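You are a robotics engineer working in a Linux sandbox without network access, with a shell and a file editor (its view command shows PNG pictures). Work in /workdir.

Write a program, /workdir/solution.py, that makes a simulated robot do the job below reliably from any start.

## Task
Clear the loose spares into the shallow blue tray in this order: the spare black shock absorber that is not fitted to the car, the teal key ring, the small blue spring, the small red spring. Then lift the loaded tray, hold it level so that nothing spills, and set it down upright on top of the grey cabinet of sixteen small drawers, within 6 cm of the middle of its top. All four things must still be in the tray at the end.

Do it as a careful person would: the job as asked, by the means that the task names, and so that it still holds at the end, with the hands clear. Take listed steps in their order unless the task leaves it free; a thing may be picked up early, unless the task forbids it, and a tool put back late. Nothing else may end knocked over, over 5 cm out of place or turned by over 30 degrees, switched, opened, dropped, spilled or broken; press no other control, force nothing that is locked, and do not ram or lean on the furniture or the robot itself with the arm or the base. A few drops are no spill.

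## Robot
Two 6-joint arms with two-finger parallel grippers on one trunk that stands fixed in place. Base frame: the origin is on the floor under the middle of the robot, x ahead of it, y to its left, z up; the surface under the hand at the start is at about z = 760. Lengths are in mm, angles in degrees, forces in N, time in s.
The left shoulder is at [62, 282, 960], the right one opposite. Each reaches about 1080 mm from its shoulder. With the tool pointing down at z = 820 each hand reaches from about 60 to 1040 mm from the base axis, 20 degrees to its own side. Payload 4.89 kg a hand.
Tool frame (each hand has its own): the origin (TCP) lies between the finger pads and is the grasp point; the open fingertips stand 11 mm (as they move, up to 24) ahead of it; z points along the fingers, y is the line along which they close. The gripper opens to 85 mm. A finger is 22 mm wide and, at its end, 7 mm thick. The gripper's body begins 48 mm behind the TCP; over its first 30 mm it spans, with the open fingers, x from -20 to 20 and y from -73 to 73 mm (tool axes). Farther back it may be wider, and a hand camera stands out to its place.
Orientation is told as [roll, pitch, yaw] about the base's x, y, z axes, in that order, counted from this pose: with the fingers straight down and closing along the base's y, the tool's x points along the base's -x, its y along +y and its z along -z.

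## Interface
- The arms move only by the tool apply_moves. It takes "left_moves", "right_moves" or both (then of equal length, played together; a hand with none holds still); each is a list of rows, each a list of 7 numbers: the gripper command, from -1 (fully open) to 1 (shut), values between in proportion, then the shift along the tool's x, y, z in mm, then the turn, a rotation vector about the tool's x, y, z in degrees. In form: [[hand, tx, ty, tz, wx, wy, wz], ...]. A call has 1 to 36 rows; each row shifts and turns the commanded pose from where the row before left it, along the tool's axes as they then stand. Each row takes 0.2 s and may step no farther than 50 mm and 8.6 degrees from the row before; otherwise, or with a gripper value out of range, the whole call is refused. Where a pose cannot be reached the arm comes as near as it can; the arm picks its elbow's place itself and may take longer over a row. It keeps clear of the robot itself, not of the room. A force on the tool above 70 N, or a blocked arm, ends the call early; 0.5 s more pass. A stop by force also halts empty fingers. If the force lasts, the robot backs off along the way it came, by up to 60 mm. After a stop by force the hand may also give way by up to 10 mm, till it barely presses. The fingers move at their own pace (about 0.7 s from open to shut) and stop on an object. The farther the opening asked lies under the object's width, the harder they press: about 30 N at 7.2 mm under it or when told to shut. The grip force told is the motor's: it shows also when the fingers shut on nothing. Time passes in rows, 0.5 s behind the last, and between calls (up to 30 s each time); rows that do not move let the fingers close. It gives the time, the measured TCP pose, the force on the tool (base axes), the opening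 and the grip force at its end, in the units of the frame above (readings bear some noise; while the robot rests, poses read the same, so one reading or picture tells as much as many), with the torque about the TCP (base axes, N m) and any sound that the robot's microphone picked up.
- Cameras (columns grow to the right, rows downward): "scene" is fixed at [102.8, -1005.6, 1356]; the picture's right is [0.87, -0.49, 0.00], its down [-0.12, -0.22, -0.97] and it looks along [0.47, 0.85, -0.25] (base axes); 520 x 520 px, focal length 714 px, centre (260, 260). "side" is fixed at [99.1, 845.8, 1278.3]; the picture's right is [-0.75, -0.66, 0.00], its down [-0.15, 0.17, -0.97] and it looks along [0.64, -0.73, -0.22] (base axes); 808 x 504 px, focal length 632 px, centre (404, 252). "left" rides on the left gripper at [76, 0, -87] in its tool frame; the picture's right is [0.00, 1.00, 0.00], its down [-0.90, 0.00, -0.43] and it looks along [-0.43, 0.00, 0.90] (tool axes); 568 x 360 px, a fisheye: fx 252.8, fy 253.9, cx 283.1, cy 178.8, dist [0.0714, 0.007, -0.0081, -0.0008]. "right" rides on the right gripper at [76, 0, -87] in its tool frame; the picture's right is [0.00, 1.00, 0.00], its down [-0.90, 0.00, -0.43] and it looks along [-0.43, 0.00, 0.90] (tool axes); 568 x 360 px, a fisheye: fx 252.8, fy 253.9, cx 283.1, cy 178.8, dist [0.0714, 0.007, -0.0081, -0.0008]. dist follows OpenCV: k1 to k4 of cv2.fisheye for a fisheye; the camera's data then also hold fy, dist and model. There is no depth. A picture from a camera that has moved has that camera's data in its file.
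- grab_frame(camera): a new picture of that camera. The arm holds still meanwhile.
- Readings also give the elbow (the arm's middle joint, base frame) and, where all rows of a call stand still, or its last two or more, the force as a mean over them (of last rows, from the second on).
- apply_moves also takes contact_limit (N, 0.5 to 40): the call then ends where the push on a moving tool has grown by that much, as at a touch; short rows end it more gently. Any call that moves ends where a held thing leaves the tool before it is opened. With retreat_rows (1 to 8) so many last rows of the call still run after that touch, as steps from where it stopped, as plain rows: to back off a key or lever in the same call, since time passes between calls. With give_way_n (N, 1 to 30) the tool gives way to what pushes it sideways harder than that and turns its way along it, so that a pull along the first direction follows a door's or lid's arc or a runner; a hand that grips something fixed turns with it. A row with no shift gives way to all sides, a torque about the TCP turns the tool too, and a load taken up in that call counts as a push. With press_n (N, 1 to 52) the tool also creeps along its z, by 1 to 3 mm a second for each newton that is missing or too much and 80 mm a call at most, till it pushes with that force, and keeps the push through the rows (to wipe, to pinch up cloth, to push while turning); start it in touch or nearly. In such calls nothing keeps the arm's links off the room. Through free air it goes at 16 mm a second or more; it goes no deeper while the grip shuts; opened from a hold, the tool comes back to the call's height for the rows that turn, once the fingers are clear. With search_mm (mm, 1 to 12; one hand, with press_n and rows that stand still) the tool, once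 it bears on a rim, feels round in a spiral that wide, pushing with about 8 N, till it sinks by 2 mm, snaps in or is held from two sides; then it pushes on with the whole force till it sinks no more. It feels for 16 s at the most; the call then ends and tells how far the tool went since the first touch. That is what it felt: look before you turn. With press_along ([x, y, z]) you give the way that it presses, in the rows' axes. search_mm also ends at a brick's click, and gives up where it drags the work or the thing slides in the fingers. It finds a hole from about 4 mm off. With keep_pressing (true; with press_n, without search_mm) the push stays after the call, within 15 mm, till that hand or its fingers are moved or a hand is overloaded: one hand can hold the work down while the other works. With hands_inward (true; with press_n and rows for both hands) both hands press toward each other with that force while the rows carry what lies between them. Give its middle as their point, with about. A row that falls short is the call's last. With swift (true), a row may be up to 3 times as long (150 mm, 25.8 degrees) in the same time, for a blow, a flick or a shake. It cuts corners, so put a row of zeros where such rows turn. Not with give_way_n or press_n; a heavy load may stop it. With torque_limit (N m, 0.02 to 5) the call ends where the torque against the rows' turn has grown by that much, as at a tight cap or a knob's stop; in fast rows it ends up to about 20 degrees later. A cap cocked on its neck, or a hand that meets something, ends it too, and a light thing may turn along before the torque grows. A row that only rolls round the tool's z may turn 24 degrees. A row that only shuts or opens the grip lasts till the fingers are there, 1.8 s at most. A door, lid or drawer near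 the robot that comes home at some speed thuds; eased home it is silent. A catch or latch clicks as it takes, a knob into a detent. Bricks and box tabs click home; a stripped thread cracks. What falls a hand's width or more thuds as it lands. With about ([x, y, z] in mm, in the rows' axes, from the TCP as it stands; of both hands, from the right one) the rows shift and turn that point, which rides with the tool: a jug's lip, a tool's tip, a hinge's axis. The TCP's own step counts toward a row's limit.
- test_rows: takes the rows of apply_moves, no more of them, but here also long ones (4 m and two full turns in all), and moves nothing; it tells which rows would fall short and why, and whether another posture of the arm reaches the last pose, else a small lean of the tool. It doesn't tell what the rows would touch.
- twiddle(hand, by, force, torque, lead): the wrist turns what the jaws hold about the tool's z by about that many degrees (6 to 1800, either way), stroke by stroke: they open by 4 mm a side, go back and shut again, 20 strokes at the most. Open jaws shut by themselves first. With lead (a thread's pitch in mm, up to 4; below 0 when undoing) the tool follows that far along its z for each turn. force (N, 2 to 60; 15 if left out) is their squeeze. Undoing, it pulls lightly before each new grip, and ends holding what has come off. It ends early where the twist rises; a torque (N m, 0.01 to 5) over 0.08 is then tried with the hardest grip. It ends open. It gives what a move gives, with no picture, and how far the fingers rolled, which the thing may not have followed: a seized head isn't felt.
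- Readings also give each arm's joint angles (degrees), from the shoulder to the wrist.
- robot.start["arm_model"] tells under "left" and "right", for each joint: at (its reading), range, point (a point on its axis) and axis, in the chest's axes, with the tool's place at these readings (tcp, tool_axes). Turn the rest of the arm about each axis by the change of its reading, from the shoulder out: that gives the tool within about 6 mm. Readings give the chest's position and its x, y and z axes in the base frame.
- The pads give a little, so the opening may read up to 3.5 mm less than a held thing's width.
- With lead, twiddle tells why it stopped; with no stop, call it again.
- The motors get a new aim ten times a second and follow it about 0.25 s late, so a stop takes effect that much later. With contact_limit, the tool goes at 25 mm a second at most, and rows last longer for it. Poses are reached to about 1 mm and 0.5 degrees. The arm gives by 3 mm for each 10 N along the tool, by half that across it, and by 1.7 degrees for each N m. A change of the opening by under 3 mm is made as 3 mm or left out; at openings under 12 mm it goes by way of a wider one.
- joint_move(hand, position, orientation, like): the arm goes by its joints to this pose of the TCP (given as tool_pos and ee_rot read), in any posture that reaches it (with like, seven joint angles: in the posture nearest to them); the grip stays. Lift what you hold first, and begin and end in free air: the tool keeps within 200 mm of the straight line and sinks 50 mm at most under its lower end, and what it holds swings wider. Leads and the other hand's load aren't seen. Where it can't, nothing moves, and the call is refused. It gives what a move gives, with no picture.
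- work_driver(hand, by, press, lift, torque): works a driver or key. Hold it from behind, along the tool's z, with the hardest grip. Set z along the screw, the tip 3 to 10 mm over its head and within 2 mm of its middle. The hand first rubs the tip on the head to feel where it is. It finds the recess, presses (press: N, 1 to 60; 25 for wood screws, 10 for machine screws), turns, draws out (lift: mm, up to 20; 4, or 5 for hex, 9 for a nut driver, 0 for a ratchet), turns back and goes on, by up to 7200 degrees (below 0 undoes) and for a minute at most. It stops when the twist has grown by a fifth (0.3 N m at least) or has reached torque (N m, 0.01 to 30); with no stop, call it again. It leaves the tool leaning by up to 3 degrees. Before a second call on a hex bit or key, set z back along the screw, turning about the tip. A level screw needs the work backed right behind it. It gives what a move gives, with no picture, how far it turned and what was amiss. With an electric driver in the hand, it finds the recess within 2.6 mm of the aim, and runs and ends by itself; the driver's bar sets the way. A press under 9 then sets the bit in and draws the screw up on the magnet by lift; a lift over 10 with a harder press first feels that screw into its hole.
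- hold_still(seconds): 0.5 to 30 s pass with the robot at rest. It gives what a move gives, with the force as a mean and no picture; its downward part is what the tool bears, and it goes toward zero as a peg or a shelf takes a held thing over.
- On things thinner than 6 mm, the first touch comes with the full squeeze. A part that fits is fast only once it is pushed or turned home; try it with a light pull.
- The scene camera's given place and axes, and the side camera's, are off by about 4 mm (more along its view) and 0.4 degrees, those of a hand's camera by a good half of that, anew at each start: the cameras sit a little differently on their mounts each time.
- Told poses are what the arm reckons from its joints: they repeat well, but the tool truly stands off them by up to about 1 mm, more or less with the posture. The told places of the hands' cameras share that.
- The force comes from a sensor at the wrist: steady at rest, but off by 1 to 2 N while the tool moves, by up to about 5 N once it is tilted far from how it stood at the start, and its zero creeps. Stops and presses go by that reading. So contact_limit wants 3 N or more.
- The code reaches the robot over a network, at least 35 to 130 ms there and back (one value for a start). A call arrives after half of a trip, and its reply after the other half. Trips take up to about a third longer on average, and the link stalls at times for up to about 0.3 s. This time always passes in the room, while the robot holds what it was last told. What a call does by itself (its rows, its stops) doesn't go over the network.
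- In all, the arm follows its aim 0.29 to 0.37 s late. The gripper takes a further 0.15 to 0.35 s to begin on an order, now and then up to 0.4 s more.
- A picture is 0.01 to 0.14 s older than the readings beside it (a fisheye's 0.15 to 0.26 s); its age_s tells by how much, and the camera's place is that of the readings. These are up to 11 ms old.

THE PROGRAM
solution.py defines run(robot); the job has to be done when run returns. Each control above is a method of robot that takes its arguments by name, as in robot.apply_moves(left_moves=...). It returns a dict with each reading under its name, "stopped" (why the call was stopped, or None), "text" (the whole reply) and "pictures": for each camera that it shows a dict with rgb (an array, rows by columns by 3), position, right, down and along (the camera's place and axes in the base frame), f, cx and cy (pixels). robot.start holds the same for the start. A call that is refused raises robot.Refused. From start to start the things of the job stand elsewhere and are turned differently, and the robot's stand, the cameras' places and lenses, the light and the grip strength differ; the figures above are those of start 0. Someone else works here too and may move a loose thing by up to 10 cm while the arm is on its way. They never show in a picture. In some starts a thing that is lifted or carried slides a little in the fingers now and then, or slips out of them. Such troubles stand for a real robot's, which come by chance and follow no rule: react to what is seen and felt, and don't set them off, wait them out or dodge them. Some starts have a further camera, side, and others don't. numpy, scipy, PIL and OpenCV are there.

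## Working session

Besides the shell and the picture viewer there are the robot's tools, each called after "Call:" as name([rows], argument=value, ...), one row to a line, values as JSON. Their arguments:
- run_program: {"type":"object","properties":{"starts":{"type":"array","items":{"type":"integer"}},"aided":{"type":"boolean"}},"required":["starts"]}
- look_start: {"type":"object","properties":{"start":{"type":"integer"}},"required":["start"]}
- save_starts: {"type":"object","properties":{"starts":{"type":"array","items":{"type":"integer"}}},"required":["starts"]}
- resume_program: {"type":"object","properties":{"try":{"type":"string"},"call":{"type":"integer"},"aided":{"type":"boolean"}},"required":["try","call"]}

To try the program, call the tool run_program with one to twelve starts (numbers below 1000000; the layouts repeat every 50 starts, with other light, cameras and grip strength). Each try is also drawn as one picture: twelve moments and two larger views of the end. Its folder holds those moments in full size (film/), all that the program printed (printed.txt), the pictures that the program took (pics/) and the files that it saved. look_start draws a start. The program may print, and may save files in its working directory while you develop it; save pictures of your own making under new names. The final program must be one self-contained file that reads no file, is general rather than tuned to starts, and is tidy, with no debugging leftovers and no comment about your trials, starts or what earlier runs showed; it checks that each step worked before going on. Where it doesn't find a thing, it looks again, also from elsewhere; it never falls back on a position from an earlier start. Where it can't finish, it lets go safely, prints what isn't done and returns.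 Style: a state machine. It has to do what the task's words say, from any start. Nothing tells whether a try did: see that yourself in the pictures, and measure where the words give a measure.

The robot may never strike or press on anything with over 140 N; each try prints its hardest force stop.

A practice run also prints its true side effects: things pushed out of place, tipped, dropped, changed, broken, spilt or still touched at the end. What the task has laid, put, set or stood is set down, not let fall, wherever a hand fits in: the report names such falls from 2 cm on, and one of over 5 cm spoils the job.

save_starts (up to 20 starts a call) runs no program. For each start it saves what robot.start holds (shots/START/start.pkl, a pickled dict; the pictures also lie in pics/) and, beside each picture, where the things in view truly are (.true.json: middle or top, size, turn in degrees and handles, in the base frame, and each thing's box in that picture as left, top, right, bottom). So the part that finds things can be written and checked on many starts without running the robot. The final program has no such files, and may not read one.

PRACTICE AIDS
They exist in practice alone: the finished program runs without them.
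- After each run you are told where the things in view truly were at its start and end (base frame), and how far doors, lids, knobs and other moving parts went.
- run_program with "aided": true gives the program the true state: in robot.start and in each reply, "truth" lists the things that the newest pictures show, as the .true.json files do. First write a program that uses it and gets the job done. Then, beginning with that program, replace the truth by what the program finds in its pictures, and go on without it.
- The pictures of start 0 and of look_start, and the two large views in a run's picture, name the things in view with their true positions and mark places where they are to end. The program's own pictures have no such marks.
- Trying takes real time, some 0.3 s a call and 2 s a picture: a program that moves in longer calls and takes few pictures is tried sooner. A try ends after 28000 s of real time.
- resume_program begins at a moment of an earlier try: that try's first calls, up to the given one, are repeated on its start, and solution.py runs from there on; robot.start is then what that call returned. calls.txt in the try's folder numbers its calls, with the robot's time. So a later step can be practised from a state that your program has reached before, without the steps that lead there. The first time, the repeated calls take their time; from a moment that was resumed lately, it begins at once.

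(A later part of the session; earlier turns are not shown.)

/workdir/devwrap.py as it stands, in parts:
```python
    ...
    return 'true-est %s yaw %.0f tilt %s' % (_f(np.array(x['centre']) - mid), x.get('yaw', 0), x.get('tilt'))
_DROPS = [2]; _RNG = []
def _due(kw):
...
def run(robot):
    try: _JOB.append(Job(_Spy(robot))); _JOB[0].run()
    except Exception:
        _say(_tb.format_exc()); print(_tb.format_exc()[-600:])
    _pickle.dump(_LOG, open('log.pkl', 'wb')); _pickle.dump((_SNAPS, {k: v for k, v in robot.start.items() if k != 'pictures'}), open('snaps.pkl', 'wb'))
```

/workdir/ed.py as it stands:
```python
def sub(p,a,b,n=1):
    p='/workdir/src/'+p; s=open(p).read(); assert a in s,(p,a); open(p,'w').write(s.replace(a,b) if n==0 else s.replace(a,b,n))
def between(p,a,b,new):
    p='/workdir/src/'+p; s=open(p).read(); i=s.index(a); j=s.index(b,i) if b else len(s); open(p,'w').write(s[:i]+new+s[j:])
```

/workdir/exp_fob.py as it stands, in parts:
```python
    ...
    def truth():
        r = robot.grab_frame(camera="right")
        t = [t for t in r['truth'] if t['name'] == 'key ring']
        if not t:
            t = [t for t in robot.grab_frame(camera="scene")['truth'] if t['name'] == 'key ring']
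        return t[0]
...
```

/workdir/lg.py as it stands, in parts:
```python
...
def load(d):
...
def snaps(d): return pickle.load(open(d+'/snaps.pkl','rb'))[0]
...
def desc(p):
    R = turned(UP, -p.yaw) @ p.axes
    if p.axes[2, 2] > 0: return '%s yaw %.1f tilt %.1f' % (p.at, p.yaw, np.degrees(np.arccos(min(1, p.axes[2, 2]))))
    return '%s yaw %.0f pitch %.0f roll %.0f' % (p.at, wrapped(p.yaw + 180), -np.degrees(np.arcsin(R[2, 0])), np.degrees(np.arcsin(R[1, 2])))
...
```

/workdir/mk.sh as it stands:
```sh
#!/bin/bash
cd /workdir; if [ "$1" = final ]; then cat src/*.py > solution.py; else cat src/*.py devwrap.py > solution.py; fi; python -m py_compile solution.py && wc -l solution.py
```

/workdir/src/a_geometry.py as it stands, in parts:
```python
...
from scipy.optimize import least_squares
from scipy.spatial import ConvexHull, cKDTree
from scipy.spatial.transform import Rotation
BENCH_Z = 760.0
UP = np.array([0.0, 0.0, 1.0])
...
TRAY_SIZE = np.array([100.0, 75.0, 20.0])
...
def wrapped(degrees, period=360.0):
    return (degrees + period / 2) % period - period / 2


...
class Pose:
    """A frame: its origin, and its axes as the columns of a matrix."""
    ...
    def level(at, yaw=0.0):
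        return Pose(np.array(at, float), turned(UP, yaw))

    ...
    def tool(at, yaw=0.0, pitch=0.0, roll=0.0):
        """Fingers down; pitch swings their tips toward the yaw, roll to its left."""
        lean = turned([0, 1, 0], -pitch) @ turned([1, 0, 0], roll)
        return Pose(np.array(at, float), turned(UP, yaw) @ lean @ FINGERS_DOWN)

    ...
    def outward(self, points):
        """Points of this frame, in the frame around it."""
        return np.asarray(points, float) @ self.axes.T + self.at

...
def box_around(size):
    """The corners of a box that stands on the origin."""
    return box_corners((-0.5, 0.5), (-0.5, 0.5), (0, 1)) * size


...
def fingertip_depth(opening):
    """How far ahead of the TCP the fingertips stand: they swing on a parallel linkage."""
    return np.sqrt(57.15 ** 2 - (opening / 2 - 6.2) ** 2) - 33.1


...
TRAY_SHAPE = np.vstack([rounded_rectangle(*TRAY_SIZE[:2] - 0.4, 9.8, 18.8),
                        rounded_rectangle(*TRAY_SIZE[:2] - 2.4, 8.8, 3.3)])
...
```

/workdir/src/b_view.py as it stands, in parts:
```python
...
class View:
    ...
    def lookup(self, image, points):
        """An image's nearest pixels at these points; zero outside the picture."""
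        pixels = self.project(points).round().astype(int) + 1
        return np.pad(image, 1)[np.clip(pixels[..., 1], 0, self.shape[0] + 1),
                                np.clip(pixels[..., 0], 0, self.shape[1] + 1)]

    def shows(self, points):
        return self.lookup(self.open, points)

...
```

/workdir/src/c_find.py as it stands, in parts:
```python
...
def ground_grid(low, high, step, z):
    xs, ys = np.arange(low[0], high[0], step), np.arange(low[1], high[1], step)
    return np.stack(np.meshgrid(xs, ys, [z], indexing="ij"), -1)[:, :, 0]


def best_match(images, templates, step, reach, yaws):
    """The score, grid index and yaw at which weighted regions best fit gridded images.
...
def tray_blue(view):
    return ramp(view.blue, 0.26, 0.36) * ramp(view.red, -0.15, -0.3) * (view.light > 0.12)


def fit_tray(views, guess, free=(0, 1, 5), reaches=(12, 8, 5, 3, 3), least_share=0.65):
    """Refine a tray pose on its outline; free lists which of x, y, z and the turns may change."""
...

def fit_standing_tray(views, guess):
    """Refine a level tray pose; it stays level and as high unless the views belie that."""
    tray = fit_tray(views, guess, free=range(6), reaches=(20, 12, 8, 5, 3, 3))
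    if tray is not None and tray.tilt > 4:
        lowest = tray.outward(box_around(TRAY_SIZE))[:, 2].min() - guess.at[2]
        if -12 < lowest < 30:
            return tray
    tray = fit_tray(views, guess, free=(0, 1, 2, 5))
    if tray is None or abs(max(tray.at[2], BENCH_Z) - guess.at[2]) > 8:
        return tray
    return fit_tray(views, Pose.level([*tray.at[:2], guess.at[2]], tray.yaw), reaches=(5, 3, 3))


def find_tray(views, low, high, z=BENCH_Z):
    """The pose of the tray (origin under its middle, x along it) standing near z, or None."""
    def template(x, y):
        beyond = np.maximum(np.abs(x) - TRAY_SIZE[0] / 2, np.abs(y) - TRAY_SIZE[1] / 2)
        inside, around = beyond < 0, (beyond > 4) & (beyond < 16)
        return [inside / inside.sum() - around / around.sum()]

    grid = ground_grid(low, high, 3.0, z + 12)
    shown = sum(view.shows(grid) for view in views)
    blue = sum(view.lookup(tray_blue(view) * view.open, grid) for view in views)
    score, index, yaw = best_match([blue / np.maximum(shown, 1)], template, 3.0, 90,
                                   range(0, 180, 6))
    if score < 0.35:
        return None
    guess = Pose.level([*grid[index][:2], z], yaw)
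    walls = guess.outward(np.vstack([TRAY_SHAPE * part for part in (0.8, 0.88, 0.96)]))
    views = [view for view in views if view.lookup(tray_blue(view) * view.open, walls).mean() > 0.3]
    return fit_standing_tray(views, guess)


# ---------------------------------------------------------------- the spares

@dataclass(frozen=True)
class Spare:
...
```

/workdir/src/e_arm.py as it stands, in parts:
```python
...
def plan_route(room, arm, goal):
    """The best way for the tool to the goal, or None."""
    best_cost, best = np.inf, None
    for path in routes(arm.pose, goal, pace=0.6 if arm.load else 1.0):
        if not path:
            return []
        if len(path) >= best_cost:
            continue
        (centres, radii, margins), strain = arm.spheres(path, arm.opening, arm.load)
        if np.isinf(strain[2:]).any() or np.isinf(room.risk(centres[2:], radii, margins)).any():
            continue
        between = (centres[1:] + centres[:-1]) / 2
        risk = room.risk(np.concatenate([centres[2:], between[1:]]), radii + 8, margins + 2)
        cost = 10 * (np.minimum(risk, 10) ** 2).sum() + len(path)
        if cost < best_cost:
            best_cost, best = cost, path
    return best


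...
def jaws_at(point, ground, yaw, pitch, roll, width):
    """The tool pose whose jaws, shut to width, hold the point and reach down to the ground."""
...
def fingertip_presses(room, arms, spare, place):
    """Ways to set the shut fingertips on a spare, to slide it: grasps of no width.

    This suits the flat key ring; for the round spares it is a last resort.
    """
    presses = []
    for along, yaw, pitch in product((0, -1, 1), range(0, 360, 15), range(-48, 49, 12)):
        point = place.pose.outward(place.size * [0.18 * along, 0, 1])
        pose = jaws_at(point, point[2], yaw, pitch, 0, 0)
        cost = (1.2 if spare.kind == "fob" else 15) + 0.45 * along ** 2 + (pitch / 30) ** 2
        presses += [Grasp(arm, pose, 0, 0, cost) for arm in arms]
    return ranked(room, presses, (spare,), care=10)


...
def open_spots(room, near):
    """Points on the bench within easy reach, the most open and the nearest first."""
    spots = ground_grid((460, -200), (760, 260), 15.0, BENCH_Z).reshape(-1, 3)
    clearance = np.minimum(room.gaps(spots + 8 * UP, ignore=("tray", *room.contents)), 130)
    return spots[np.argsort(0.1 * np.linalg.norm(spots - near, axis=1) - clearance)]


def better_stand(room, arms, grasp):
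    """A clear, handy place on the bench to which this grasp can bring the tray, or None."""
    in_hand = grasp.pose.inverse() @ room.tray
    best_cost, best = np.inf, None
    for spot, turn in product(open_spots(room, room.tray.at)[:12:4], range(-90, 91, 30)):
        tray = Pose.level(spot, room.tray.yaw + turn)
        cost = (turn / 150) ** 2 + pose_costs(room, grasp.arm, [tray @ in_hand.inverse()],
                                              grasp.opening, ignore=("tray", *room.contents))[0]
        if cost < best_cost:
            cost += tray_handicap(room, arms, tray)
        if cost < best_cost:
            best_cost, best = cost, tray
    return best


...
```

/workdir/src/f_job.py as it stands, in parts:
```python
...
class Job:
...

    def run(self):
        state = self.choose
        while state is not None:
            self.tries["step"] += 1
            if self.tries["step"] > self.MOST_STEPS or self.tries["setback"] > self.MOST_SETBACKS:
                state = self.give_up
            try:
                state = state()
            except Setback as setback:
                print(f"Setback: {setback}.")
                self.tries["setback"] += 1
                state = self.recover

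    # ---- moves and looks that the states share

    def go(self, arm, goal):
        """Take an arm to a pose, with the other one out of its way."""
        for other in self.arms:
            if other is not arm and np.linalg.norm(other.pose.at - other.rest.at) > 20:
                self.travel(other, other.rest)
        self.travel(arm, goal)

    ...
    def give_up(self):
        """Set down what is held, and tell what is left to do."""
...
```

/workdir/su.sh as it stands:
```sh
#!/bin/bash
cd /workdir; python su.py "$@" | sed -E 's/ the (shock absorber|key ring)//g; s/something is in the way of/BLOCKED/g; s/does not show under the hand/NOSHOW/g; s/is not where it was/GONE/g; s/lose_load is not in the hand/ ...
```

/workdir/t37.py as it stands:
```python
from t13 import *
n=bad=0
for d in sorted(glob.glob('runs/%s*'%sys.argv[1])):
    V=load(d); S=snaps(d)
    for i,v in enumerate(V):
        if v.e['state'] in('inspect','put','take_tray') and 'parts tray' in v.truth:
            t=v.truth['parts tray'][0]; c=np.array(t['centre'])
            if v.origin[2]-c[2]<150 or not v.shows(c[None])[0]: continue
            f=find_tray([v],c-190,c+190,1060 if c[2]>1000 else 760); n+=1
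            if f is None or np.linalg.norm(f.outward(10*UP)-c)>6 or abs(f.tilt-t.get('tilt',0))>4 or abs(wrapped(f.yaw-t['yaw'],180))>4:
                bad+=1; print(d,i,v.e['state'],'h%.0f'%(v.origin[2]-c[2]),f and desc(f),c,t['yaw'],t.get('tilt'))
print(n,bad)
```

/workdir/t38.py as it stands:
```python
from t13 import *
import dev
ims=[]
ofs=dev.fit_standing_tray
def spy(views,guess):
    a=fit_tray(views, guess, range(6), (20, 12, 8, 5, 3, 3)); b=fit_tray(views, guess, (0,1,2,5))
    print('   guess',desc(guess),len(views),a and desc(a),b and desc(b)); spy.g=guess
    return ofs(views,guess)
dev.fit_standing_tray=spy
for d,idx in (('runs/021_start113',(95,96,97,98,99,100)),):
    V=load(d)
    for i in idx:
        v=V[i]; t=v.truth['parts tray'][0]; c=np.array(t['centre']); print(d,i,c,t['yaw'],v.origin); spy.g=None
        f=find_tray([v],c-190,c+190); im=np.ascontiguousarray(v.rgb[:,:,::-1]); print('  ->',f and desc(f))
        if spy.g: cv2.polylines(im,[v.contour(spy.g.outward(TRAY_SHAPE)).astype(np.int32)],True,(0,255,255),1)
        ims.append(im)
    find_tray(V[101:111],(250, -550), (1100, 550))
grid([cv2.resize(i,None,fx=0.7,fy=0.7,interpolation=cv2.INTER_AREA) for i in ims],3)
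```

View /workdir/v/a.png

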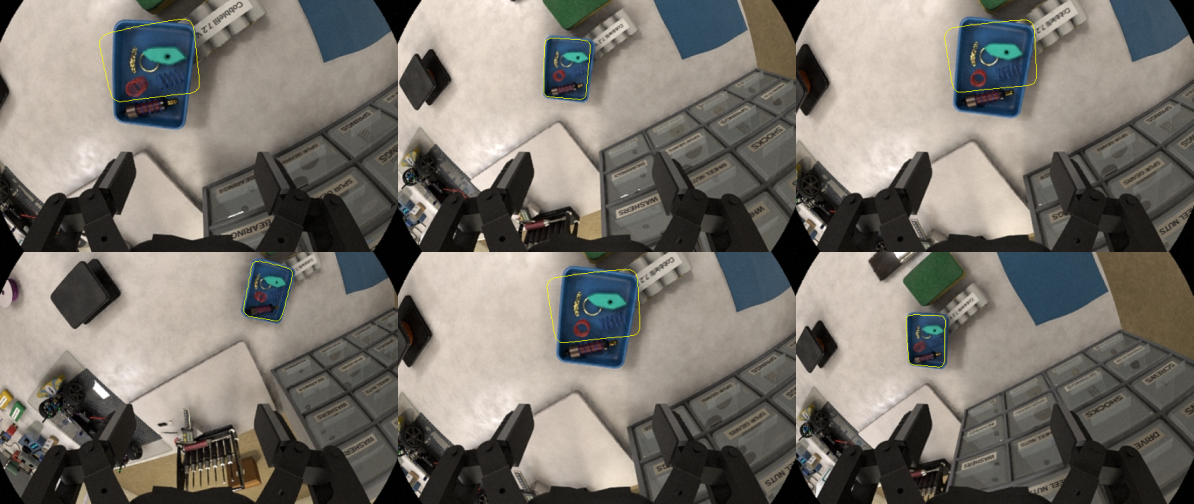

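```bash
cd /workdir; python - <<'E'
from ed import *
between('c_find.py','    grid = ground_grid(low, high, 3.0, z + 12)','\n\n# ---------------------------------------------------------------- the spares','''    blues = [tray_blue(view) * view.open for view in views]
    for raised in (0, 22):
        grid = ground_grid(low, high, 3.0, z + raised + 12)
        shown = sum(view.shows(grid) for view in views)
        blue = sum(view.lookup(image, grid) for view, image in zip(views, blues))
        blue = ndimage.grey_closing(blue / np.maximum(shown, 1), size=7)
        score, index, yaw = best_match([blue], template, 3.0, 90, range(0, 180, 6))
        guess = Pose.level([*grid[index][:2], z + raised], yaw)
        walls = guess.outward(np.vstack([TRAY_SHAPE * part for part in (0.8, 0.88, 0.96)]))
        showing = [view for view, image in zip(views, blues)
                   if view.lookup(image, walls).mean() > 0.3]
        tray = fit_standing_tray(showing, guess, z) if score > 0.35 else None
        if tray is not None:
            return tray
    return None
''')
between('c_find.py','def fit_standing_tray','def find_tray','''def fit_standing_tray(views, guess, ground):
    """Refine a level tray pose; it stands flat on the ground unless the views belie that."""
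    tray = fit_tray(views, guess, free=range(6), reaches=(20, 12, 8, 5, 3, 3))
    if tray is not None and tray.tilt > 4:
        if -12 < tray.outward(box_around(TRAY_SIZE))[:, 2].min() - ground < 30:
            return tray
    tray = fit_tray(views, guess, free=(0, 1, 2, 5))
    if tray is None or abs(max(tray.at[2], BENCH_Z) - ground) > 8:
        return tray
    return fit_tray(views, Pose.level([*tray.at[:2], ground], tray.yaw), reaches=(5, 3, 3))


''')
sub('e_arm.py','''        pose = jaws_at(point, point[2], yaw, pitch, 0, 0)
''','''        lowest_edge = np.array([10 * np.sign(pitch), 0, fingertip_depth(0)])
        pose = Pose.tool(point, yaw, pitch) @ Pose.level(-lowest_edge)
''')
E
sed -i 's/def spy(views,guess):/def spy(views,guess,z):/; s/return ofs(views,guess)/return ofs(views,guess,z)/; s/^    find_tray(V\[101:111\],(250, -550), (1100, 550))/    f=find_tray(V[101:111],(250, -550), (1100, 550)); print(f and desc(f))/' t38.py; python t38.py | grep -v guess
cat > t41.py <<'E'
from t13 import *
n=bad=0
for d in sorted(glob.glob('runs/%s*'%sys.argv[1])):
    V=load(d); S=snaps(d)
    for k,s in enumerate(S[:-1]):
        if s['tag']!='scan_bench' or k>40: continue
        vs=V[s['n']:S[k+1]['n']]; T=[v.truth['parts tray'][0] for v in vs if 'parts tray' in v.truth]
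        if not T: continue
        t=T[-1]; c=np.array(t['centre']); f=find_tray(vs,(250, -550), (1100, 550)); n+=1
        if f is None or np.linalg.norm(f.outward(10*UP)-c)>4 or abs(f.tilt-t.get('tilt',0))>4 or abs(wrapped(f.yaw-t['yaw'],180))>4:
            bad+=1; print(d,k,f and desc(f),c,t['yaw'],t.get('tilt'))
print(n,bad)
E
( (python t37.py 017; python t41.py 01[4578]) > v/o1.txt & (python t37.py 02[01];  python t41.py 02) > v/o2.txt; wait); cut -c1-170 v/o1.txt v/o2.txt | tail -40
```

```text
runs/021_start113 95 [729.  59. 793.] 142.0 [727.83 109.71 959.52]
  -> [729.15  58.02 781.86] yaw 142.1 tilt 0.0
runs/021_start113 96 [729.  59. 793.] 142.0 [ 719.23  114.82 1074.22]
  -> [728.37  58.52 783.56] yaw 142.2 tilt 0.0
runs/021_start113 97 [729.  59. 793.] 142.0 [709.23  72.51 983.72]
  -> [729.09  58.08 782.67] yaw 142.2 tilt 0.0
runs/021_start113 98 [729.  59. 793.] 142.0 [ 646.6   -29.68 1096.87]
  -> [729.93  57.19 783.21] yaw 142.4 tilt 0.0
runs/021_start113 99 [729.  59. 793.] 142.0 [711.13  71.4  981.71]
  -> [729.41  58.78 782.17] yaw 142.2 tilt 0.0
runs/021_start113 100 [729.  59. 793.] 142.0 [ 728.43  200.9  1097.81]
  -> [728.26  57.82 781.96] yaw 142.2 tilt 0.0
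[728.18  59.01 783.7 ] yaw 142.1 tilt 0.0
runs/017_start28 48 put h150 None [528. -50. 770.] -98.0 0
runs/017_start29 20 put h160 [595.66  66.39 759.86] yaw -2.6 tilt 7.2 [596.  67. 770.] 177.0 0
136 2
41 0
192 0
17 0
```

```bash
cd /workdir; python - <<'E'
from ed import *
sub('e_arm.py','''    best_cost, best = np.inf, None
    for spot, turn in product(open_spots(room, room.tray.at)[:12:4], range(-90, 91, 30)):
''','''    spots = open_spots(room, room.tray.at)
    if room.tray.tilt > 4:
        spots = spots[np.linalg.norm(spots - room.tray.at, axis=1) > 110]
    best_cost, best = np.inf, None
    for spot, turn in product(spots[:12:4], range(-90, 91, 30)):
''')
sub('e_arm.py','''    """A clear, handy place on the bench to which this grasp can bring the tray, or None."""
''','''    """A clear, handy place on the bench to which this grasp can bring the tray, or None.

    A tray that leans on something is taken well away from it.
    """
''')
between('f_job.py','    def run(self):','    # ---- moves and looks','''    def run(self):
        state = self.choose
        for _ in range(self.MOST_STEPS):
            try:
                state = state()
            except (Setback, ValueError, QhullError) as setback:
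                print(f"Setback: {setback}.")
                self.tries["setback"] += 1
                state = self.recover if self.tries["setback"] < self.MOST_SETBACKS else self.give_up
            if state is None:
                return
        self.give_up()

''')
sub('a_geometry.py','from scipy.spatial import ConvexHull, cKDTree','from scipy.spatial import ConvexHull, QhullError')
E
grep -n cKDTree src/*.py; sed -i 's/^_DROPS = \[2\]/_DROPS = [0]/' devwrap.py; ./mk.sh; python -c "import scipy; print(scipy.__version__)"; python -m pyflakes --version; awk 'length>100{print FILENAME": "FNR": "length}' src/*.py
```

```text
1973 solution.py
1.16.1
python3.13: No module named pyflakes
```

Call:
run_program(starts=[100,102,105,106,107,108,109,111,112,114,115,116], aided=true)

```text
start 100: the program ran to its end; ended at 343 s after 161 calls; force stops 0; side effects: none; picture: runs/022_start100/film.png
truly, at the start (base frame, mm): shock absorber middle [884.0, -228.0, 781.0], turned -90.0 degrees; parts tray middle [586.0, 48.0, 770.0], turned -111.0 degrees; key ring middle [908.0, 76.0, 777.0], turned 180.0 degrees; shock spring middle [800.0, 190.0, 772.0], turned -4.0 degrees; shock spring middle [691.0, 40.0, 772.0], turned -150.0 degrees; small parts cabinet top top [985.0, 315.0, 1060.0], turned -90.0 degrees
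truly, at the end (base frame, mm): shock absorber middle [958.0, 320.0, 1072.0], turned 128.0 degrees; parts tray middle [977.0, 317.0, 1070.0], turned -10.0 degrees; key ring middle [999.0, 314.0, 1067.0], turned -95.0 degrees; shock spring middle [978.0, 328.0, 1076.0], turned 27.0 degrees; shock spring middle [940.0, 303.0, 1076.0], turned -53.0 degrees; small parts cabinet top top [985.0, 315.0, 1060.0], turned -90.0 degrees; wire spool middle [400.0, -300.0, 775.0], turned -90.0 degrees
truly, parts that move: upper wheel nuts drawer slides from 0 (shut) to 125 (open) mm: 0 at the start, 0 to 0 on the way, 0 at the end; upper washers drawer slides from 0 (shut) to 125 (open) mm: 0 at the start, 0 to 0 on the way, 0 at the end; drive pins drawer slides from 0 (shut) to 125 (open) mm: 0 at the start, 0 to 0 on the way, 0 at the end; lower wheel nuts drawer slides from 0 (shut) to 125 (open) mm: 0 at the start, 0 to 0 on the way, 0 at the end; upper screws drawer slides from 0 (shut) to 125 (open) mm: 0 at the start, 0 to 0 on the way, 0 at the end; lower washers drawer slides from 0 (shut) to 125 (open) mm: 0 at the start, 0 to 0 on the way, 0 at the end; shocks drawer slides from 0 (shut) to 125 (open) mm: 0 at the start, 0 to 0 on the way, 0 at the end; upper spur gears drawer slides from 0 (shut) to 125 (open) mm: 0 at the start, 0 to 0 on the way, 0 at the end
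Done: the loaded tray stands 8 mm from the middle of the cabinet's top.

start 102: the program ran to its end; ended at 316 s after 150 calls; force stops 0; side effects: none; picture: runs/022_start102/film.png
truly, at the start (base frame, mm): shock absorber middle [884.0, -228.0, 781.0], turned -90.0 degrees; parts tray middle [627.0, 33.0, 770.0], turned 14.0 degrees; key ring middle [840.0, 27.0, 777.0], turned 62.0 degrees; shock spring middle [790.0, 169.0, 772.0], turned -126.0 degrees; shock spring middle [763.0, 55.0, 772.0], turned 21.0 degrees; small parts cabinet top top [985.0, 315.0, 1060.0], turned -90.0 degrees
truly, at the end (base frame, mm): shock absorber middle [963.0, 319.0, 1072.0], turned 48.0 degrees; parts tray middle [984.0, 314.0, 1070.0], turned -10.0 degrees; key ring middle [1006.0, 312.0, 1067.0], turned 58.0 degrees; shock spring middle [980.0, 301.0, 1076.0], turned -160.0 degrees; shock spring middle [955.0, 338.0, 1076.0], turned -13.0 degrees; small parts cabinet top top [985.0, 315.0, 1060.0], turned -90.0 degrees; wire spool middle [400.0, -300.0, 775.0], turned -90.0 degrees
truly, parts that move: upper wheel nuts drawer slides from 0 (shut) to 125 (open) mm: 0 at the start, 0 to 0 on the way, 0 at the end; upper washers drawer slides from 0 (shut) to 125 (open) mm: 0 at the start, 0 to 0 on the way, 0 at the end; drive pins drawer slides from 0 (shut) to 125 (open) mm: 0 at the start, 0 to 0 on the way, 0 at the end; lower wheel nuts drawer slides from 0 (shut) to 125 (open) mm: 0 at the start, 0 to 0 on the way, 0 at the end; upper screws drawer slides from 0 (shut) to 125 (open) mm: 0 at the start, 0 to 0 on the way, 0 at the end; lower washers drawer slides from 0 (shut) to 125 (open) mm: 0 at the start, 0 to 0 on the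 way, 0 at the end; shocks drawer slides from 0 (shut) to 125 (open) mm: 0 at the start, 0 to 0 on the way, 0 at the end; lower screws drawer slides from 0 (shut) to 125 (open) mm: 0 at the start, 0 to 0 on the way, 0 at the end
Done: the loaded tray stands 0 mm from the middle of the cabinet's top.

start 105: the program ran to its end; ended at 345 s after 164 calls; force stops 0; side effects: none; picture: runs/022_start105/film.png
truly, at the start (base frame, mm): shock absorber middle [834.0, -228.0, 781.0], turned -90.0 degrees; parts tray middle [784.0, 226.0, 770.0], turned 71.0 degrees; key ring middle [832.0, -10.0, 777.0], turned -87.0 degrees; shock spring middle [722.0, -36.0, 772.0], turned 27.0 degrees; shock spring middle [607.0, -166.0, 772.0], turned -164.0 degrees; small parts cabinet top top [935.0, 315.0, 1060.0], turned -90.0 degrees
truly, at the end (base frame, mm): shock absorber middle [916.0, 314.0, 1072.0], turned 137.0 degrees; parts tray middle [936.0, 314.0, 1070.0], turned 0.0 degrees; key ring middle [958.0, 314.0, 1067.0], turned -85.0 degrees; shock spring middle [935.0, 333.0, 1076.0], turned 0.0 degrees; shock spring middle [902.0, 295.0, 1076.0], turned 170.0 degrees; small parts cabinet top top [935.0, 315.0, 1060.0], turned -90.0 degrees; wire spool middle [350.0, -300.0, 775.0], turned -90.0 degrees
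truly, parts that move: upper wheel nuts drawer slides from 0 (shut) to 125 (open) mm: 0 at the start, 0 to 0 on the way, 0 at the end; upper washers drawer slides from 0 (shut) to 125 (open) mm: 0 at the start, 0 to 0 on the way, 0 at the end; drive pins drawer slides from 0 (shut) to 125 (open) mm: 0 at the start, 0 to 0 on the way, 0 at the end; lower wheel nuts drawer slides from 0 (shut) to 125 (open) mm: 0 at the start, 0 to 0 on the way, 0 at the end; upper screws drawer slides from 0 (shut) to 125 (open) mm: 0 at the start, 0 to 0 on the way, 0 at the end; lower washers drawer slides from 0 (shut) to 125 (open) mm: 0 at the start, 0 to 0 on the way, 0 at the end; shocks drawer slides from 0 (shut) to 125 (open) mm: 0 at the start, 0 to 0 on the way, 0 at the end; lower screws drawer slides from 0 (shut) to 125 (open) mm: 0 at the start, 0 to 0 on the way, 0 at the end
Done: the loaded tray stands 1 mm from the middle of the cabinet's top.

start 106: the program ran to its end; ended at 279 s after 143 calls; force stops 0; side effects: none; picture: runs/022_start106/film.png
truly, at the start (base frame, mm): shock absorber middle [834.0, -278.0, 781.0], turned -90.0 degrees; parts tray middle [624.0, 22.0, 770.0], turned -173.0 degrees; key ring middle [806.0, -42.0, 777.0], turned 50.0 degrees; shock spring middle [696.0, -66.0, 772.0], turned 0.0 degrees; shock spring middle [532.0, 27.0, 772.0], turned -125.0 degrees; small parts cabinet top top [935.0, 265.0, 1060.0], turned -90.0 degrees
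truly, at the end (base frame, mm): shock absorber middle [952.0, 265.0, 1072.0], turned 57.0 degrees; parts tray middle [935.0, 263.0, 1070.0], turned 179.0 degrees; key ring middle [919.0, 268.0, 1067.0], turned 40.0 degrees; shock spring middle [900.0, 276.0, 1076.0], turned 32.0 degrees; shock spring middle [964.0, 240.0, 1076.0], turned -148.0 degrees; small parts cabinet top top [935.0, 265.0, 1060.0], turned -90.0 degrees; wire spool middle [350.0, -350.0, 775.0], turned -90.0 degrees
truly, parts that move: upper wheel nuts drawer slides from 0 (shut) to 125 (open) mm: 0 at the start, 0 to 0 on the way, 0 at the end; drive pins drawer slides from 0 (shut) to 125 (open) mm: 0 at the start, 0 to 0 on the way, 0 at the end; upper washers drawer slides from 0 (shut) to 125 (open) mm: 0 at the start, 0 to 0 on the way, 0 at the end; upper screws drawer slides from 0 (shut) to 125 (open) mm: 0 at the start, 0 to 0 on the way, 0 at the end; lower wheel nuts drawer slides from 0 (shut) to 125 (open) mm: 0 at the start, 0 to 0 on the way, 0 at the end; shocks drawer slides from 0 (shut) to 125 (open) mm: 0 at the start, 0 to 0 on the way, 0 at the end; lower washers drawer slides from 0 (shut) to 125 (open) mm: 0 at the start, 0 to 0 on the way, 0 at the end; lower screws drawer slides from 0 (shut) to 125 (open) mm: 0 at the start, 0 to 0 on the way, 0 at the end
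Done: the loaded tray stands 1 mm from the middle of the cabinet's top.

start 107: the program ran to its end; ended at 316 s after 161 calls; force stops 0; side effects: none; picture: runs/022_start107/film.png
truly, at the start (base frame, mm): shock absorber middle [884.0, -278.0, 781.0], turned -90.0 degrees; parts tray middle [689.0, 36.0, 770.0], turned 3.0 degrees; key ring middle [936.0, -15.0, 777.0], turned 176.0 degrees; shock spring middle [716.0, -212.0, 772.0], turned -114.0 degrees; shock spring middle [562.0, -27.0, 772.0], turned -97.0 degrees; small parts cabinet top top [985.0, 265.0, 1060.0], turned -90.0 degrees
truly, at the end (base frame, mm): shock absorber middle [964.0, 267.0, 1072.0], turned 49.0 degrees; parts tray middle [986.0, 265.0, 1070.0], turned -10.0 degrees; key ring middle [1001.0, 260.0, 1067.0], turned -148.0 degrees; shock spring middle [1017.0, 247.0, 1076.0], turned -122.0 degrees; shock spring middle [956.0, 289.0, 1076.0], turned -145.0 degrees; small parts cabinet top top [985.0, 265.0, 1060.0], turned -90.0 degrees; wire spool middle [400.0, -350.0, 775.0], turned -90.0 degrees
truly, parts that move: upper wheel nuts drawer slides from 0 (shut) to 125 (open) mm: 0 at the start, 0 to 0 on the way, 0 at the end; drive pins drawer slides from 0 (shut) to 125 (open) mm: 0 at the start, 0 to 0 on the way, 0 at the end; upper washers drawer slides from 0 (shut) to 125 (open) mm: 0 at the start, 0 to 0 on the way, 0 at the end; upper screws drawer slides from 0 (shut) to 125 (open) mm: 0 at the start, 0 to 0 on the way, 0 at the end; lower wheel nuts drawer slides from 0 (shut) to 125 (open) mm: 0 at the start, 0 to 0 on the way, 0 at the end; shocks drawer slides from 0 (shut) to 125 (open) mm: 0 at the start, 0 to 0 on the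 way, 0 at the end; lower washers drawer slides from 0 (shut) to 125 (open) mm: 0 at the start, 0 to 0 on the way, 0 at the end; lower screws drawer slides from 0 (shut) to 125 (open) mm: 0 at the start, 0 to 0 on the way, 0 at the end
Setback: the red spring does not show under the hand.
Done: the loaded tray stands 1 mm from the middle of the cabinet's top.

start 108: the program ran to its end; ended at 361 s after 174 calls; force stops 0; side effects: none; picture: runs/022_start108/film.png
truly, at the start (base frame, mm): shock absorber middle [834.0, -328.0, 781.0], turned -90.0 degrees; parts tray middle [520.0, -45.0, 770.0], turned -157.0 degrees; key ring middle [817.0, -34.0, 777.0], turned -132.0 degrees; shock spring middle [682.0, -89.0, 772.0], turned 153.0 degrees; shock spring middle [623.0, -304.0, 772.0], turned -35.0 degrees; small parts cabinet top top [935.0, 215.0, 1060.0], turned -90.0 degrees
truly, at the end (base frame, mm): shock absorber middle [916.0, 218.0, 1072.0], turned 48.0 degrees; parts tray middle [935.0, 216.0, 1070.0], turned 170.0 degrees; key ring middle [957.0, 215.0, 1067.0], turned -139.0 degrees; shock spring middle [906.0, 240.0, 1076.0], turned 103.0 degrees; shock spring middle [965.0, 188.0, 1076.0], turned -48.0 degrees; small parts cabinet top top [935.0, 215.0, 1060.0], turned -90.0 degrees; wire spool middle [350.0, -400.0, 775.0], turned -90.0 degrees
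truly, parts that move: drive pins drawer slides from 0 (shut) to 125 (open) mm: 0 at the start, 0 to 0 on the way, 0 at the end; upper wheel nuts drawer slides from 0 (shut) to 125 (open) mm: 0 at the start, 0 to 0 on the way, 0 at the end; upper screws drawer slides from 0 (shut) to 125 (open) mm: 0 at the start, 0 to 0 on the way, 0 at the end; upper washers drawer slides from 0 (shut) to 125 (open) mm: 0 at the start, 0 to 0 on the way, 0 at the end; shocks drawer slides from 0 (shut) to 125 (open) mm: 0 at the start, 0 to 0 on the way, 0 at the end; lower wheel nuts drawer slides from 0 (shut) to 125 (open) mm: 0 at the start, 0 to 0 on the way, 0 at the end; lower screws drawer slides from 0 (shut) to 125 (open) mm: 0 at the start, 0 to 0 on the way, 0 at the end; lower washers drawer slides from 0 (shut) to 125 (open) mm: 0 at the start, 0 to 0 on the way, 0 at the end
Setback: the key ring is not in the hand.
Setback: the blue spring does not show under the hand.
Done: the loaded tray stands 1 mm from the middle of the cabinet's top.

start 109: the program ran to its end; ended at 338 s after 169 calls; force stops 0; side effects: none; picture: runs/022_start109/film.png
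truly, at the start (base frame, mm): shock absorber middle [834.0, -278.0, 781.0], turned -90.0 degrees; parts tray middle [523.0, 23.0, 770.0], turned 4.0 degrees; key ring middle [855.0, 0.0, 777.0], turned 94.0 degrees; shock spring middle [434.0, -131.0, 772.0], turned 42.0 degrees; shock spring middle [672.0, -77.0, 772.0], turned 169.0 degrees; small parts cabinet top top [935.0, 265.0, 1060.0], turned -90.0 degrees
truly, at the end (base frame, mm): shock absorber middle [914.0, 270.0, 1072.0], turned 46.0 degrees; parts tray middle [937.0, 264.0, 1070.0], turned -10.0 degrees; key ring middle [958.0, 261.0, 1067.0], turned 61.0 degrees; shock spring middle [933.0, 255.0, 1076.0], turned 22.0 degrees; shock spring middle [907.0, 290.0, 1076.0], turned 153.0 degrees; small parts cabinet top top [935.0, 265.0, 1060.0], turned -90.0 degrees; wire spool middle [350.0, -350.0, 775.0], turned -90.0 degrees
truly, parts that move: upper wheel nuts drawer slides from 0 (shut) to 125 (open) mm: 0 at the start, 0 to 0 on the way, 0 at the end; drive pins drawer slides from 0 (shut) to 125 (open) mm: 0 at the start, 0 to 0 on the way, 0 at the end; upper washers drawer slides from 0 (shut) to 125 (open) mm: 0 at the start, 0 to 0 on the way, 0 at the end; upper screws drawer slides from 0 (shut) to 125 (open) mm: 0 at the start, 0 to 0 on the way, 0 at the end; lower wheel nuts drawer slides from 0 (shut) to 125 (open) mm: 0 at the start, 0 to 0 on the way, 0 at the end; shocks drawer slides from 0 (shut) to 125 (open) mm: 0 at the start, 0 to 0 on the way, 0 at the end; lower washers drawer slides from 0 (shut) to 125 (open) mm: 0 at the start, 0 to 0 on the way, 0 at the end; lower screws drawer slides from 0 (shut) to 125 (open) mm: 0 at the start, 0 to 0 on the way, 0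 at the end
Setback: the key ring is not in the hand.
Done: the loaded tray stands 2 mm from the middle of the cabinet's top.

start 111: the program ran to its end; ended at 310 s after 154 calls; force stops 0; side effects: none; picture: runs/022_start111/film.png
truly, at the start (base frame, mm): shock absorber middle [834.0, -278.0, 781.0], turned -90.0 degrees; parts tray middle [633.0, -171.0, 770.0], turned -130.0 degrees; key ring middle [799.0, -100.0, 777.0], turned 24.0 degrees; shock spring middle [614.0, -77.0, 772.0], turned 158.0 degrees; shock spring middle [556.0, -78.0, 772.0], turned 142.0 degrees; small parts cabinet top top [935.0, 265.0, 1060.0], turned -90.0 degrees
truly, at the end (base frame, mm): shock absorber middle [956.0, 261.0, 1072.0], turned 128.0 degrees; parts tray middle [937.0, 264.0, 1070.0], turned -10.0 degrees; key ring middle [914.0, 271.0, 1067.0], turned 87.0 degrees; shock spring middle [935.0, 252.0, 1076.0], turned -143.0 degrees; shock spring middle [971.0, 284.0, 1076.0], turned -121.0 degrees; small parts cabinet top top [935.0, 265.0, 1060.0], turned -90.0 degrees; wire spool middle [350.0, -350.0, 775.0], turned -90.0 degrees
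truly, parts that move: upper wheel nuts drawer slides from 0 (shut) to 125 (open) mm: 0 at the start, 0 to 0 on the way, 0 at the end; drive pins drawer slides from 0 (shut) to 125 (open) mm: 0 at the start, 0 to 0 on the way, 0 at the end; upper washers drawer slides from 0 (shut) to 125 (open) mm: 0 at the start, 0 to 0 on the way, 0 at the end; upper screws drawer slides from 0 (shut) to 125 (open) mm: 0 at the start, 0 to 0 on the way, 0 at the end; lower wheel nuts drawer slides from 0 (shut) to 125 (open) mm: 0 at the start, 0 to 0 on the way, 0 at the end; shocks drawer slides from 0 (shut) to 125 (open) mm: 0 at the start, 0 to 0 on the way, 0 at the end; lower washers drawer slides from 0 (shut) to 125 (open) mm: 0 at the start, 0 to 0 on the way, 0 at the end; lower screws drawer slides from 0 (shut) to 125 (open) mm: 0 at the start, 0 to 0 on the way, 0 at the end
Done: the loaded tray stands 0 mm from the middle of the cabinet's top.

start 112: the program ran to its end; ended at 320 s after 164 calls; force stops 0; side effects: none; picture: runs/022_start112/film.png
truly, at the start (base frame, mm): shock absorber middle [834.0, -278.0, 781.0], turned -90.0 degrees; parts tray middle [602.0, 31.0, 770.0], turned -2.0 degrees; key ring middle [790.0, -24.0, 777.0], turned -138.0 degrees; shock spring middle [583.0, -132.0, 772.0], turned 112.0 degrees; shock spring middle [620.0, -178.0, 772.0], turned 162.0 degrees; small parts cabinet top top [935.0, 265.0, 1060.0], turned -90.0 degrees
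truly, at the end (base frame, mm): shock absorber middle [914.0, 270.0, 1072.0], turned 47.0 degrees; parts tray middle [935.0, 265.0, 1070.0], turned -10.0 degrees; key ring middle [950.0, 260.0, 1067.0], turned -155.0 degrees; shock spring middle [968.0, 245.0, 1076.0], turned 88.0 degrees; shock spring middle [906.0, 292.0, 1076.0], turned -161.0 degrees; small parts cabinet top top [935.0, 265.0, 1060.0], turned -90.0 degrees; wire spool middle [350.0, -350.0, 775.0], turned -90.0 degrees
truly, parts that move: upper wheel nuts drawer slides from 0 (shut) to 125 (open) mm: 0 at the start, 0 to 0 on the way, 0 at the end; drive pins drawer slides from 0 (shut) to 125 (open) mm: 0 at the start, 0 to 0 on the way, 0 at the end; upper washers drawer slides from 0 (shut) to 125 (open) mm: 0 at the start, 0 to 0 on the way, 0 at the end; upper screws drawer slides from 0 (shut) to 125 (open) mm: 0 at the start, 0 to 0 on the way, 0 at the end; lower wheel nuts drawer slides from 0 (shut) to 125 (open) mm: 0 at the start, 0 to 0 on the way, 0 at the end; shocks drawer slides from 0 (shut) to 125 (open) mm: 0 at the start, 0 to 0 on the way, 0 at the end; lower washers drawer slides from 0 (shut) to 125 (open) mm: 0 at the start, 0 to 0 on the way, 0 at the end; lower screws drawer slides from 0 (shut) to 125 (open) mm: 0 at the start, 0 to 0 on the way, 0 at the end
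Setback: the key ring does not show under the hand.
Done: the loaded tray stands 1 mm from the middle of the cabinet's top.

start 114: the program ran to its end; ended at 346 s after 160 calls; force stops 0; side effects: none; picture: runs/022_start114/film.png
truly, at the start (base frame, mm): shock absorber middle [884.0, -228.0, 781.0], turned -90.0 degrees; parts tray middle [504.0, 59.0, 770.0], turned -151.0 degrees; key ring middle [943.0, 23.0, 777.0], turned 92.0 degrees; shock spring middle [748.0, -148.0, 772.0], turned 10.0 degrees; shock spring middle [622.0, 46.0, 772.0], turned -117.0 degrees; small parts cabinet top top [985.0, 315.0, 1060.0], turned -90.0 degrees
truly, at the end (base frame, mm): shock absorber middle [966.0, 318.0, 1072.0], turned 48.0 degrees; parts tray middle [985.0, 314.0, 1070.0], turned 169.0 degrees; key ring middle [1005.0, 310.0, 1067.0], turned 61.0 degrees; shock spring middle [978.0, 298.0, 1076.0], turned -10.0 degrees; shock spring middle [955.0, 339.0, 1076.0], turned -152.0 degrees; small parts cabinet top top [985.0, 315.0, 1060.0], turned -90.0 degrees; wire spool middle [400.0, -300.0, 775.0], turned -90.0 degrees
truly, parts that move: upper wheel nuts drawer slides from 0 (shut) to 125 (open) mm: 0 at the start, 0 to 0 on the way, 0 at the end; upper washers drawer slides from 0 (shut) to 125 (open) mm: 0 at the start, 0 to 0 on the way, 0 at the end; drive pins drawer slides from 0 (shut) to 125 (open) mm: 0 at the start, 0 to 0 on the way, 0 at the end; lower wheel nuts drawer slides from 0 (shut) to 125 (open) mm: 0 at the start, 0 to 0 on the way, 0 at the end; upper screws drawer slides from 0 (shut) to 125 (open) mm: 0 at the start, 0 to 0 on the way, 0 at the end; lower washers drawer slides from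 0 (shut) to 125 (open) mm: 0 at the start, 0 to 0 on the way, 0 at the end; shocks drawer slides from 0 (shut) to 125 (open) mm: 0 at the start, 0 to 0 on the way, 0 at the end; lower screws drawer slides from 0 (shut) to 125 (open) mm: 0 at the start, 0 to 0 on the way, 0 at the end
Done: the loaded tray stands 1 mm from the middle of the cabinet's top.

start 115: the program ran to its end; ended at 342 s after 171 calls; force stops 0; side effects: none; picture: runs/022_start115/film.png
truly, at the start (base frame, mm): shock absorber middle [884.0, -328.0, 781.0], turned -90.0 degrees; parts tray middle [613.0, -36.0, 770.0], turned -94.0 degrees; key ring middle [912.0, -121.0, 777.0], turned -123.0 degrees; shock spring middle [737.0, -202.0, 772.0], turned -95.0 degrees; shock spring middle [534.0, -125.0, 772.0], turned -111.0 degrees; small parts cabinet top top [985.0, 215.0, 1060.0], turned -90.0 degrees
truly, at the end (base frame, mm): shock absorber middle [947.0, 223.0, 1072.0], turned -53.0 degrees; parts tray middle [969.0, 214.0, 1070.0], turned 169.0 degrees; key ring middle [989.0, 209.0, 1067.0], turned 87.0 degrees; shock spring middle [935.0, 200.0, 1071.0], turned -161.0 degrees; shock spring middle [969.0, 231.0, 1076.0], turned 172.0 degrees; small parts cabinet top top [985.0, 215.0, 1060.0], turned -90.0 degrees; wire spool middle [400.0, -400.0, 775.0], turned -90.0 degrees
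truly, parts that move: drive pins drawer slides from 0 (shut) to 125 (open) mm: 0 at the start, 0 to 0 on the way, 0 at the end; upper wheel nuts drawer slides from 0 (shut) to 125 (open) mm: 0 at the start, 0 to 0 on the way, 0 at the end; upper screws drawer slides from 0 (shut) to 125 (open) mm: 0 at the start, 0 to 0 on the way, 0 at the end; upper washers drawer slides from 0 (shut) to 125 (open) mm: 0 at the start, 0 to 0 on the way, 0 at the end; shocks drawer slides from 0 (shut) to 125 (open) mm: 0 at the start, 0 to 0 on the way, 0 at the end; lower wheel nuts drawer slides from 0 (shut) to 125 (open) mm: 0 at the start, 0 to 0 on the way, 0 at the end; lower screws drawer slides from 0 (shut) to 125 (open) mm: 0 at the start, 0 to 0 on the way, 0 at the end; lower washers drawer slides from 0 (shut) to 125 (open) mm: 0 at the start, 0 to 0 on the way, 0 at the end
Setback: the blue spring is not in the hand.
Setback: the blue spring does not show under the hand.
Done: the loaded tray stands 17 mm from the middle of the cabinet's top.

start 116: the program ran to its end; ended at 327 s after 148 calls; force stops 0; side effects: none; picture: runs/022_start116/film.png
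truly, at the start (base frame, mm): shock absorber middle [884.0, -328.0, 781.0], turned -90.0 degrees; parts tray middle [694.0, -42.0, 770.0], turned 179.0 degrees; key ring middle [847.0, -237.0, 777.0], turned -101.0 degrees; shock spring middle [824.0, 52.0, 772.0], turned 18.0 degrees; shock spring middle [604.0, -384.0, 772.0], turned -73.0 degrees; small parts cabinet top top [985.0, 215.0, 1060.0], turned -90.0 degrees
truly, at the end (base frame, mm): shock absorber middle [957.0, 221.0, 1072.0], turned 48.0 degrees; parts tray middle [977.0, 215.0, 1070.0], turned 170.0 degrees; key ring middle [996.0, 212.0, 1067.0], turned -153.0 degrees; shock spring middle [1004.0, 190.0, 1076.0], turned -85.0 degrees; shock spring middle [960.0, 196.0, 1076.0], turned -139.0 degrees; small parts cabinet top top [985.0, 215.0, 1060.0], turned -90.0 degrees; wire spool middle [400.0, -400.0, 775.0], turned -90.0 degrees
truly, parts that move: drive pins drawer slides from 0 (shut) to 125 (open) mm: 0 at the start, 0 to 0 on the way, 0 at the end; upper wheel nuts drawer slides from 0 (shut) to 125 (open) mm: 0 at the start, 0 to 0 on the way, 0 at the end; upper screws drawer slides from 0 (shut) to 125 (open) mm: 0 at the start, 0 to 0 on the way, 0 at the end; upper washers drawer slides from 0 (shut) to 125 (open) mm: 0 at the start, 0 to 0 on the way, 0 at the end; shocks drawer slides from 0 (shut) to 125 (open) mm: 0 at the start, 0 to 0 on the way, 0 at the end; lower wheel nuts drawer slides from 0 (shut) to 125 (open) mm: 0 at the start, 0 to 0 on the way, 0 at the end; lower screws drawer slides from 0 (shut) to 125 (open) mm: 0 at the start, 0 to 0 on the way, 0 at the end; upper pinions drawer slides from 0 (shut) to 125 (open) mm: 0 at the start, 0 to 0 on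 the way, 0 at the end
Done: the loaded tray stands 9 mm from the middle of the cabinet's top.
```

```bash
cd /workdir && ls && cat mk.sh && wc -l src/*.py && ./su.sh 22 | head -100
```

```text
__pycache__
base.py
dev.py
devwrap.py
ed.py
ex_body.py
exp_fob.py
lg.py
lo.sh
m1.py
m2.py
m3.py
mk.sh
mont.py
pics
runs
shots
solution.py
src
src_old1
src_old2
src_old3
src_old4
start0
su.py
su.sh
t1.py
t10.py
t11.py
t12.py
t13.py
t14.py
t15.py
t16.py
t17.py
t18.py
t19.py
t2.py
t20.py
t21.py
t22.py
t23.py
t24.py
t25.py
t26.py
t27.py
t28.py
t29.py
t3.py
t30.py
t31.py
t32.py
t33.py
t34.py
t35.py
t36.py
t37.py
t38.py
t39.py
t4.py
t40.py
t41.py
t5.py
t6.py
t7.py
t8.py
t9.py
tab.py
tab2.py
v
#!/bin/bash
cd /workdir; if [ "$1" = final ]; then cat src/*.py > solution.py; else cat src/*.py devwrap.py > solution.py; fi; python -m py_compile solution.py && wc -l solution.py
  157 src/a_geometry.py
  169 src/b_view.py
  368 src/c_find.py
  180 src/d_room.py
  494 src/e_arm.py
  513 src/f_job.py
 1881 total
022_start100  | SCAN | shock a-4 > a1 | key c2.6 M p36 a0 | key p6 a-1 > p6 a-0 | blue a-0 > a-2 | red a-0 > a-0 | TAKE p28 a0 > p28 a-0 | FINISH
022_start102  | SCAN | shock a-5 > a1 | key a-2 > a-0 | blue a-0 > a-2 | red a-0 > a-0 | TAKE p28 a-0 > p28 a0 | FINISH
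022_start105  | SCAN | SHIFT a0 > a0 | shock a-5 > a0 | key a2 > a0 | blue a-0 > a-2 | red a-0 > a-1 | TAKE p22 a0 > p22 a0 | FINISH
022_start106  | SCAN | shock a-3 > a0 HELD[-1, -2, 0] t12 | key a0 > a0 | blue a-0 > a-2 | red a-0 > a-0 | TAKE p22 a-1 > p22 a0 | FINISH
022_start107  | SCAN | shock p6 a-3 > p6 a-0 | key c1.9 M p24 a1 | key p12 a1 > HELD[-6, -2, 2] t12 p12 a-1 | blue a-0 > a-2 | red !! pick the red spring NOSHOW | red a-0 > a-2 | TAKE p28 a1 > p28 a-0 | FINISH
022_start108  | SCAN | shock p6 a-2 > p6 a0 | key s-10 p18 a-2 LEFT !! LOST | key p24 a-0 > HELD[-2, -6, 2] t24 p24 a-2 | blue !! pick the blue spring NOSHOW | blue a-1 > a-1 | red a-0 > a-0 | TAKE p22 a-1 > p22 a-0 | FINISH
022_start109  | SCAN | shock a-5 > HELD[-2, -2, 0] t16 a0 HELD[-1, -2, 0] t16 | key p12 a-1 !! LOST | key a1 > a0 | blue a-0 > a0 | red a-0 > a-0 | TAKE p16 a-0 > p16 a-0 | FINISH
022_start111  | SCAN | shock p6 a-4 > p6 a1 | key a-2 > a0 | blue a0 > a-2 | red a0 > a-0 | TAKE p22 a-1 > p22 a0 | FINISH
022_start112  | SCAN | shock a-4 > a0 | key !! pick NOSHOW | key c1.6 s10 p18 a-2 > HELD[-5, -5, 2] t18 p18 a0 | blue a-1 > a-2 | red a0 > a-0 | TAKE p22 a-0 > p22 a0 | FINISH
022_start114  | SCAN | shock p6 a-3 > p6 a1 | key c2.0 M p24 a-1 | key p12 a0 > HELD[-4, 7, -2] t12 p12 a0 | blue a-0 > a-2 | red a-0 > a-2 | TAKE p28 a0 > p28 a0 | FINISH
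022_start115  | SCAN | shock p6 a-8 > p6 a-1 | key p6 a1 > p6 a-3 | blue a-0 LEFT !! lose_load the blue spring is not in the hand | blue !! pick the blue spring NOSHOW | blue a-3 > a-0 | red a0 > a-2 | TAKE c1.7 p28 a-0 > p28 a6 | FINISH
022_start116  | SCAN | shock p6 a-2 > HELD[0, 0, 1] t10 HELD[0, -1, 1] t10 p6 a-1 HELD[0, -1, 1] t10 | key a0 > a3 | blue p6 a1 > p6 a-2 | red p12 a0 > HELD[1, 0, 1] t12 p12 a-2 | TAKE p28 a0 > p28 a4 | FINISH
```

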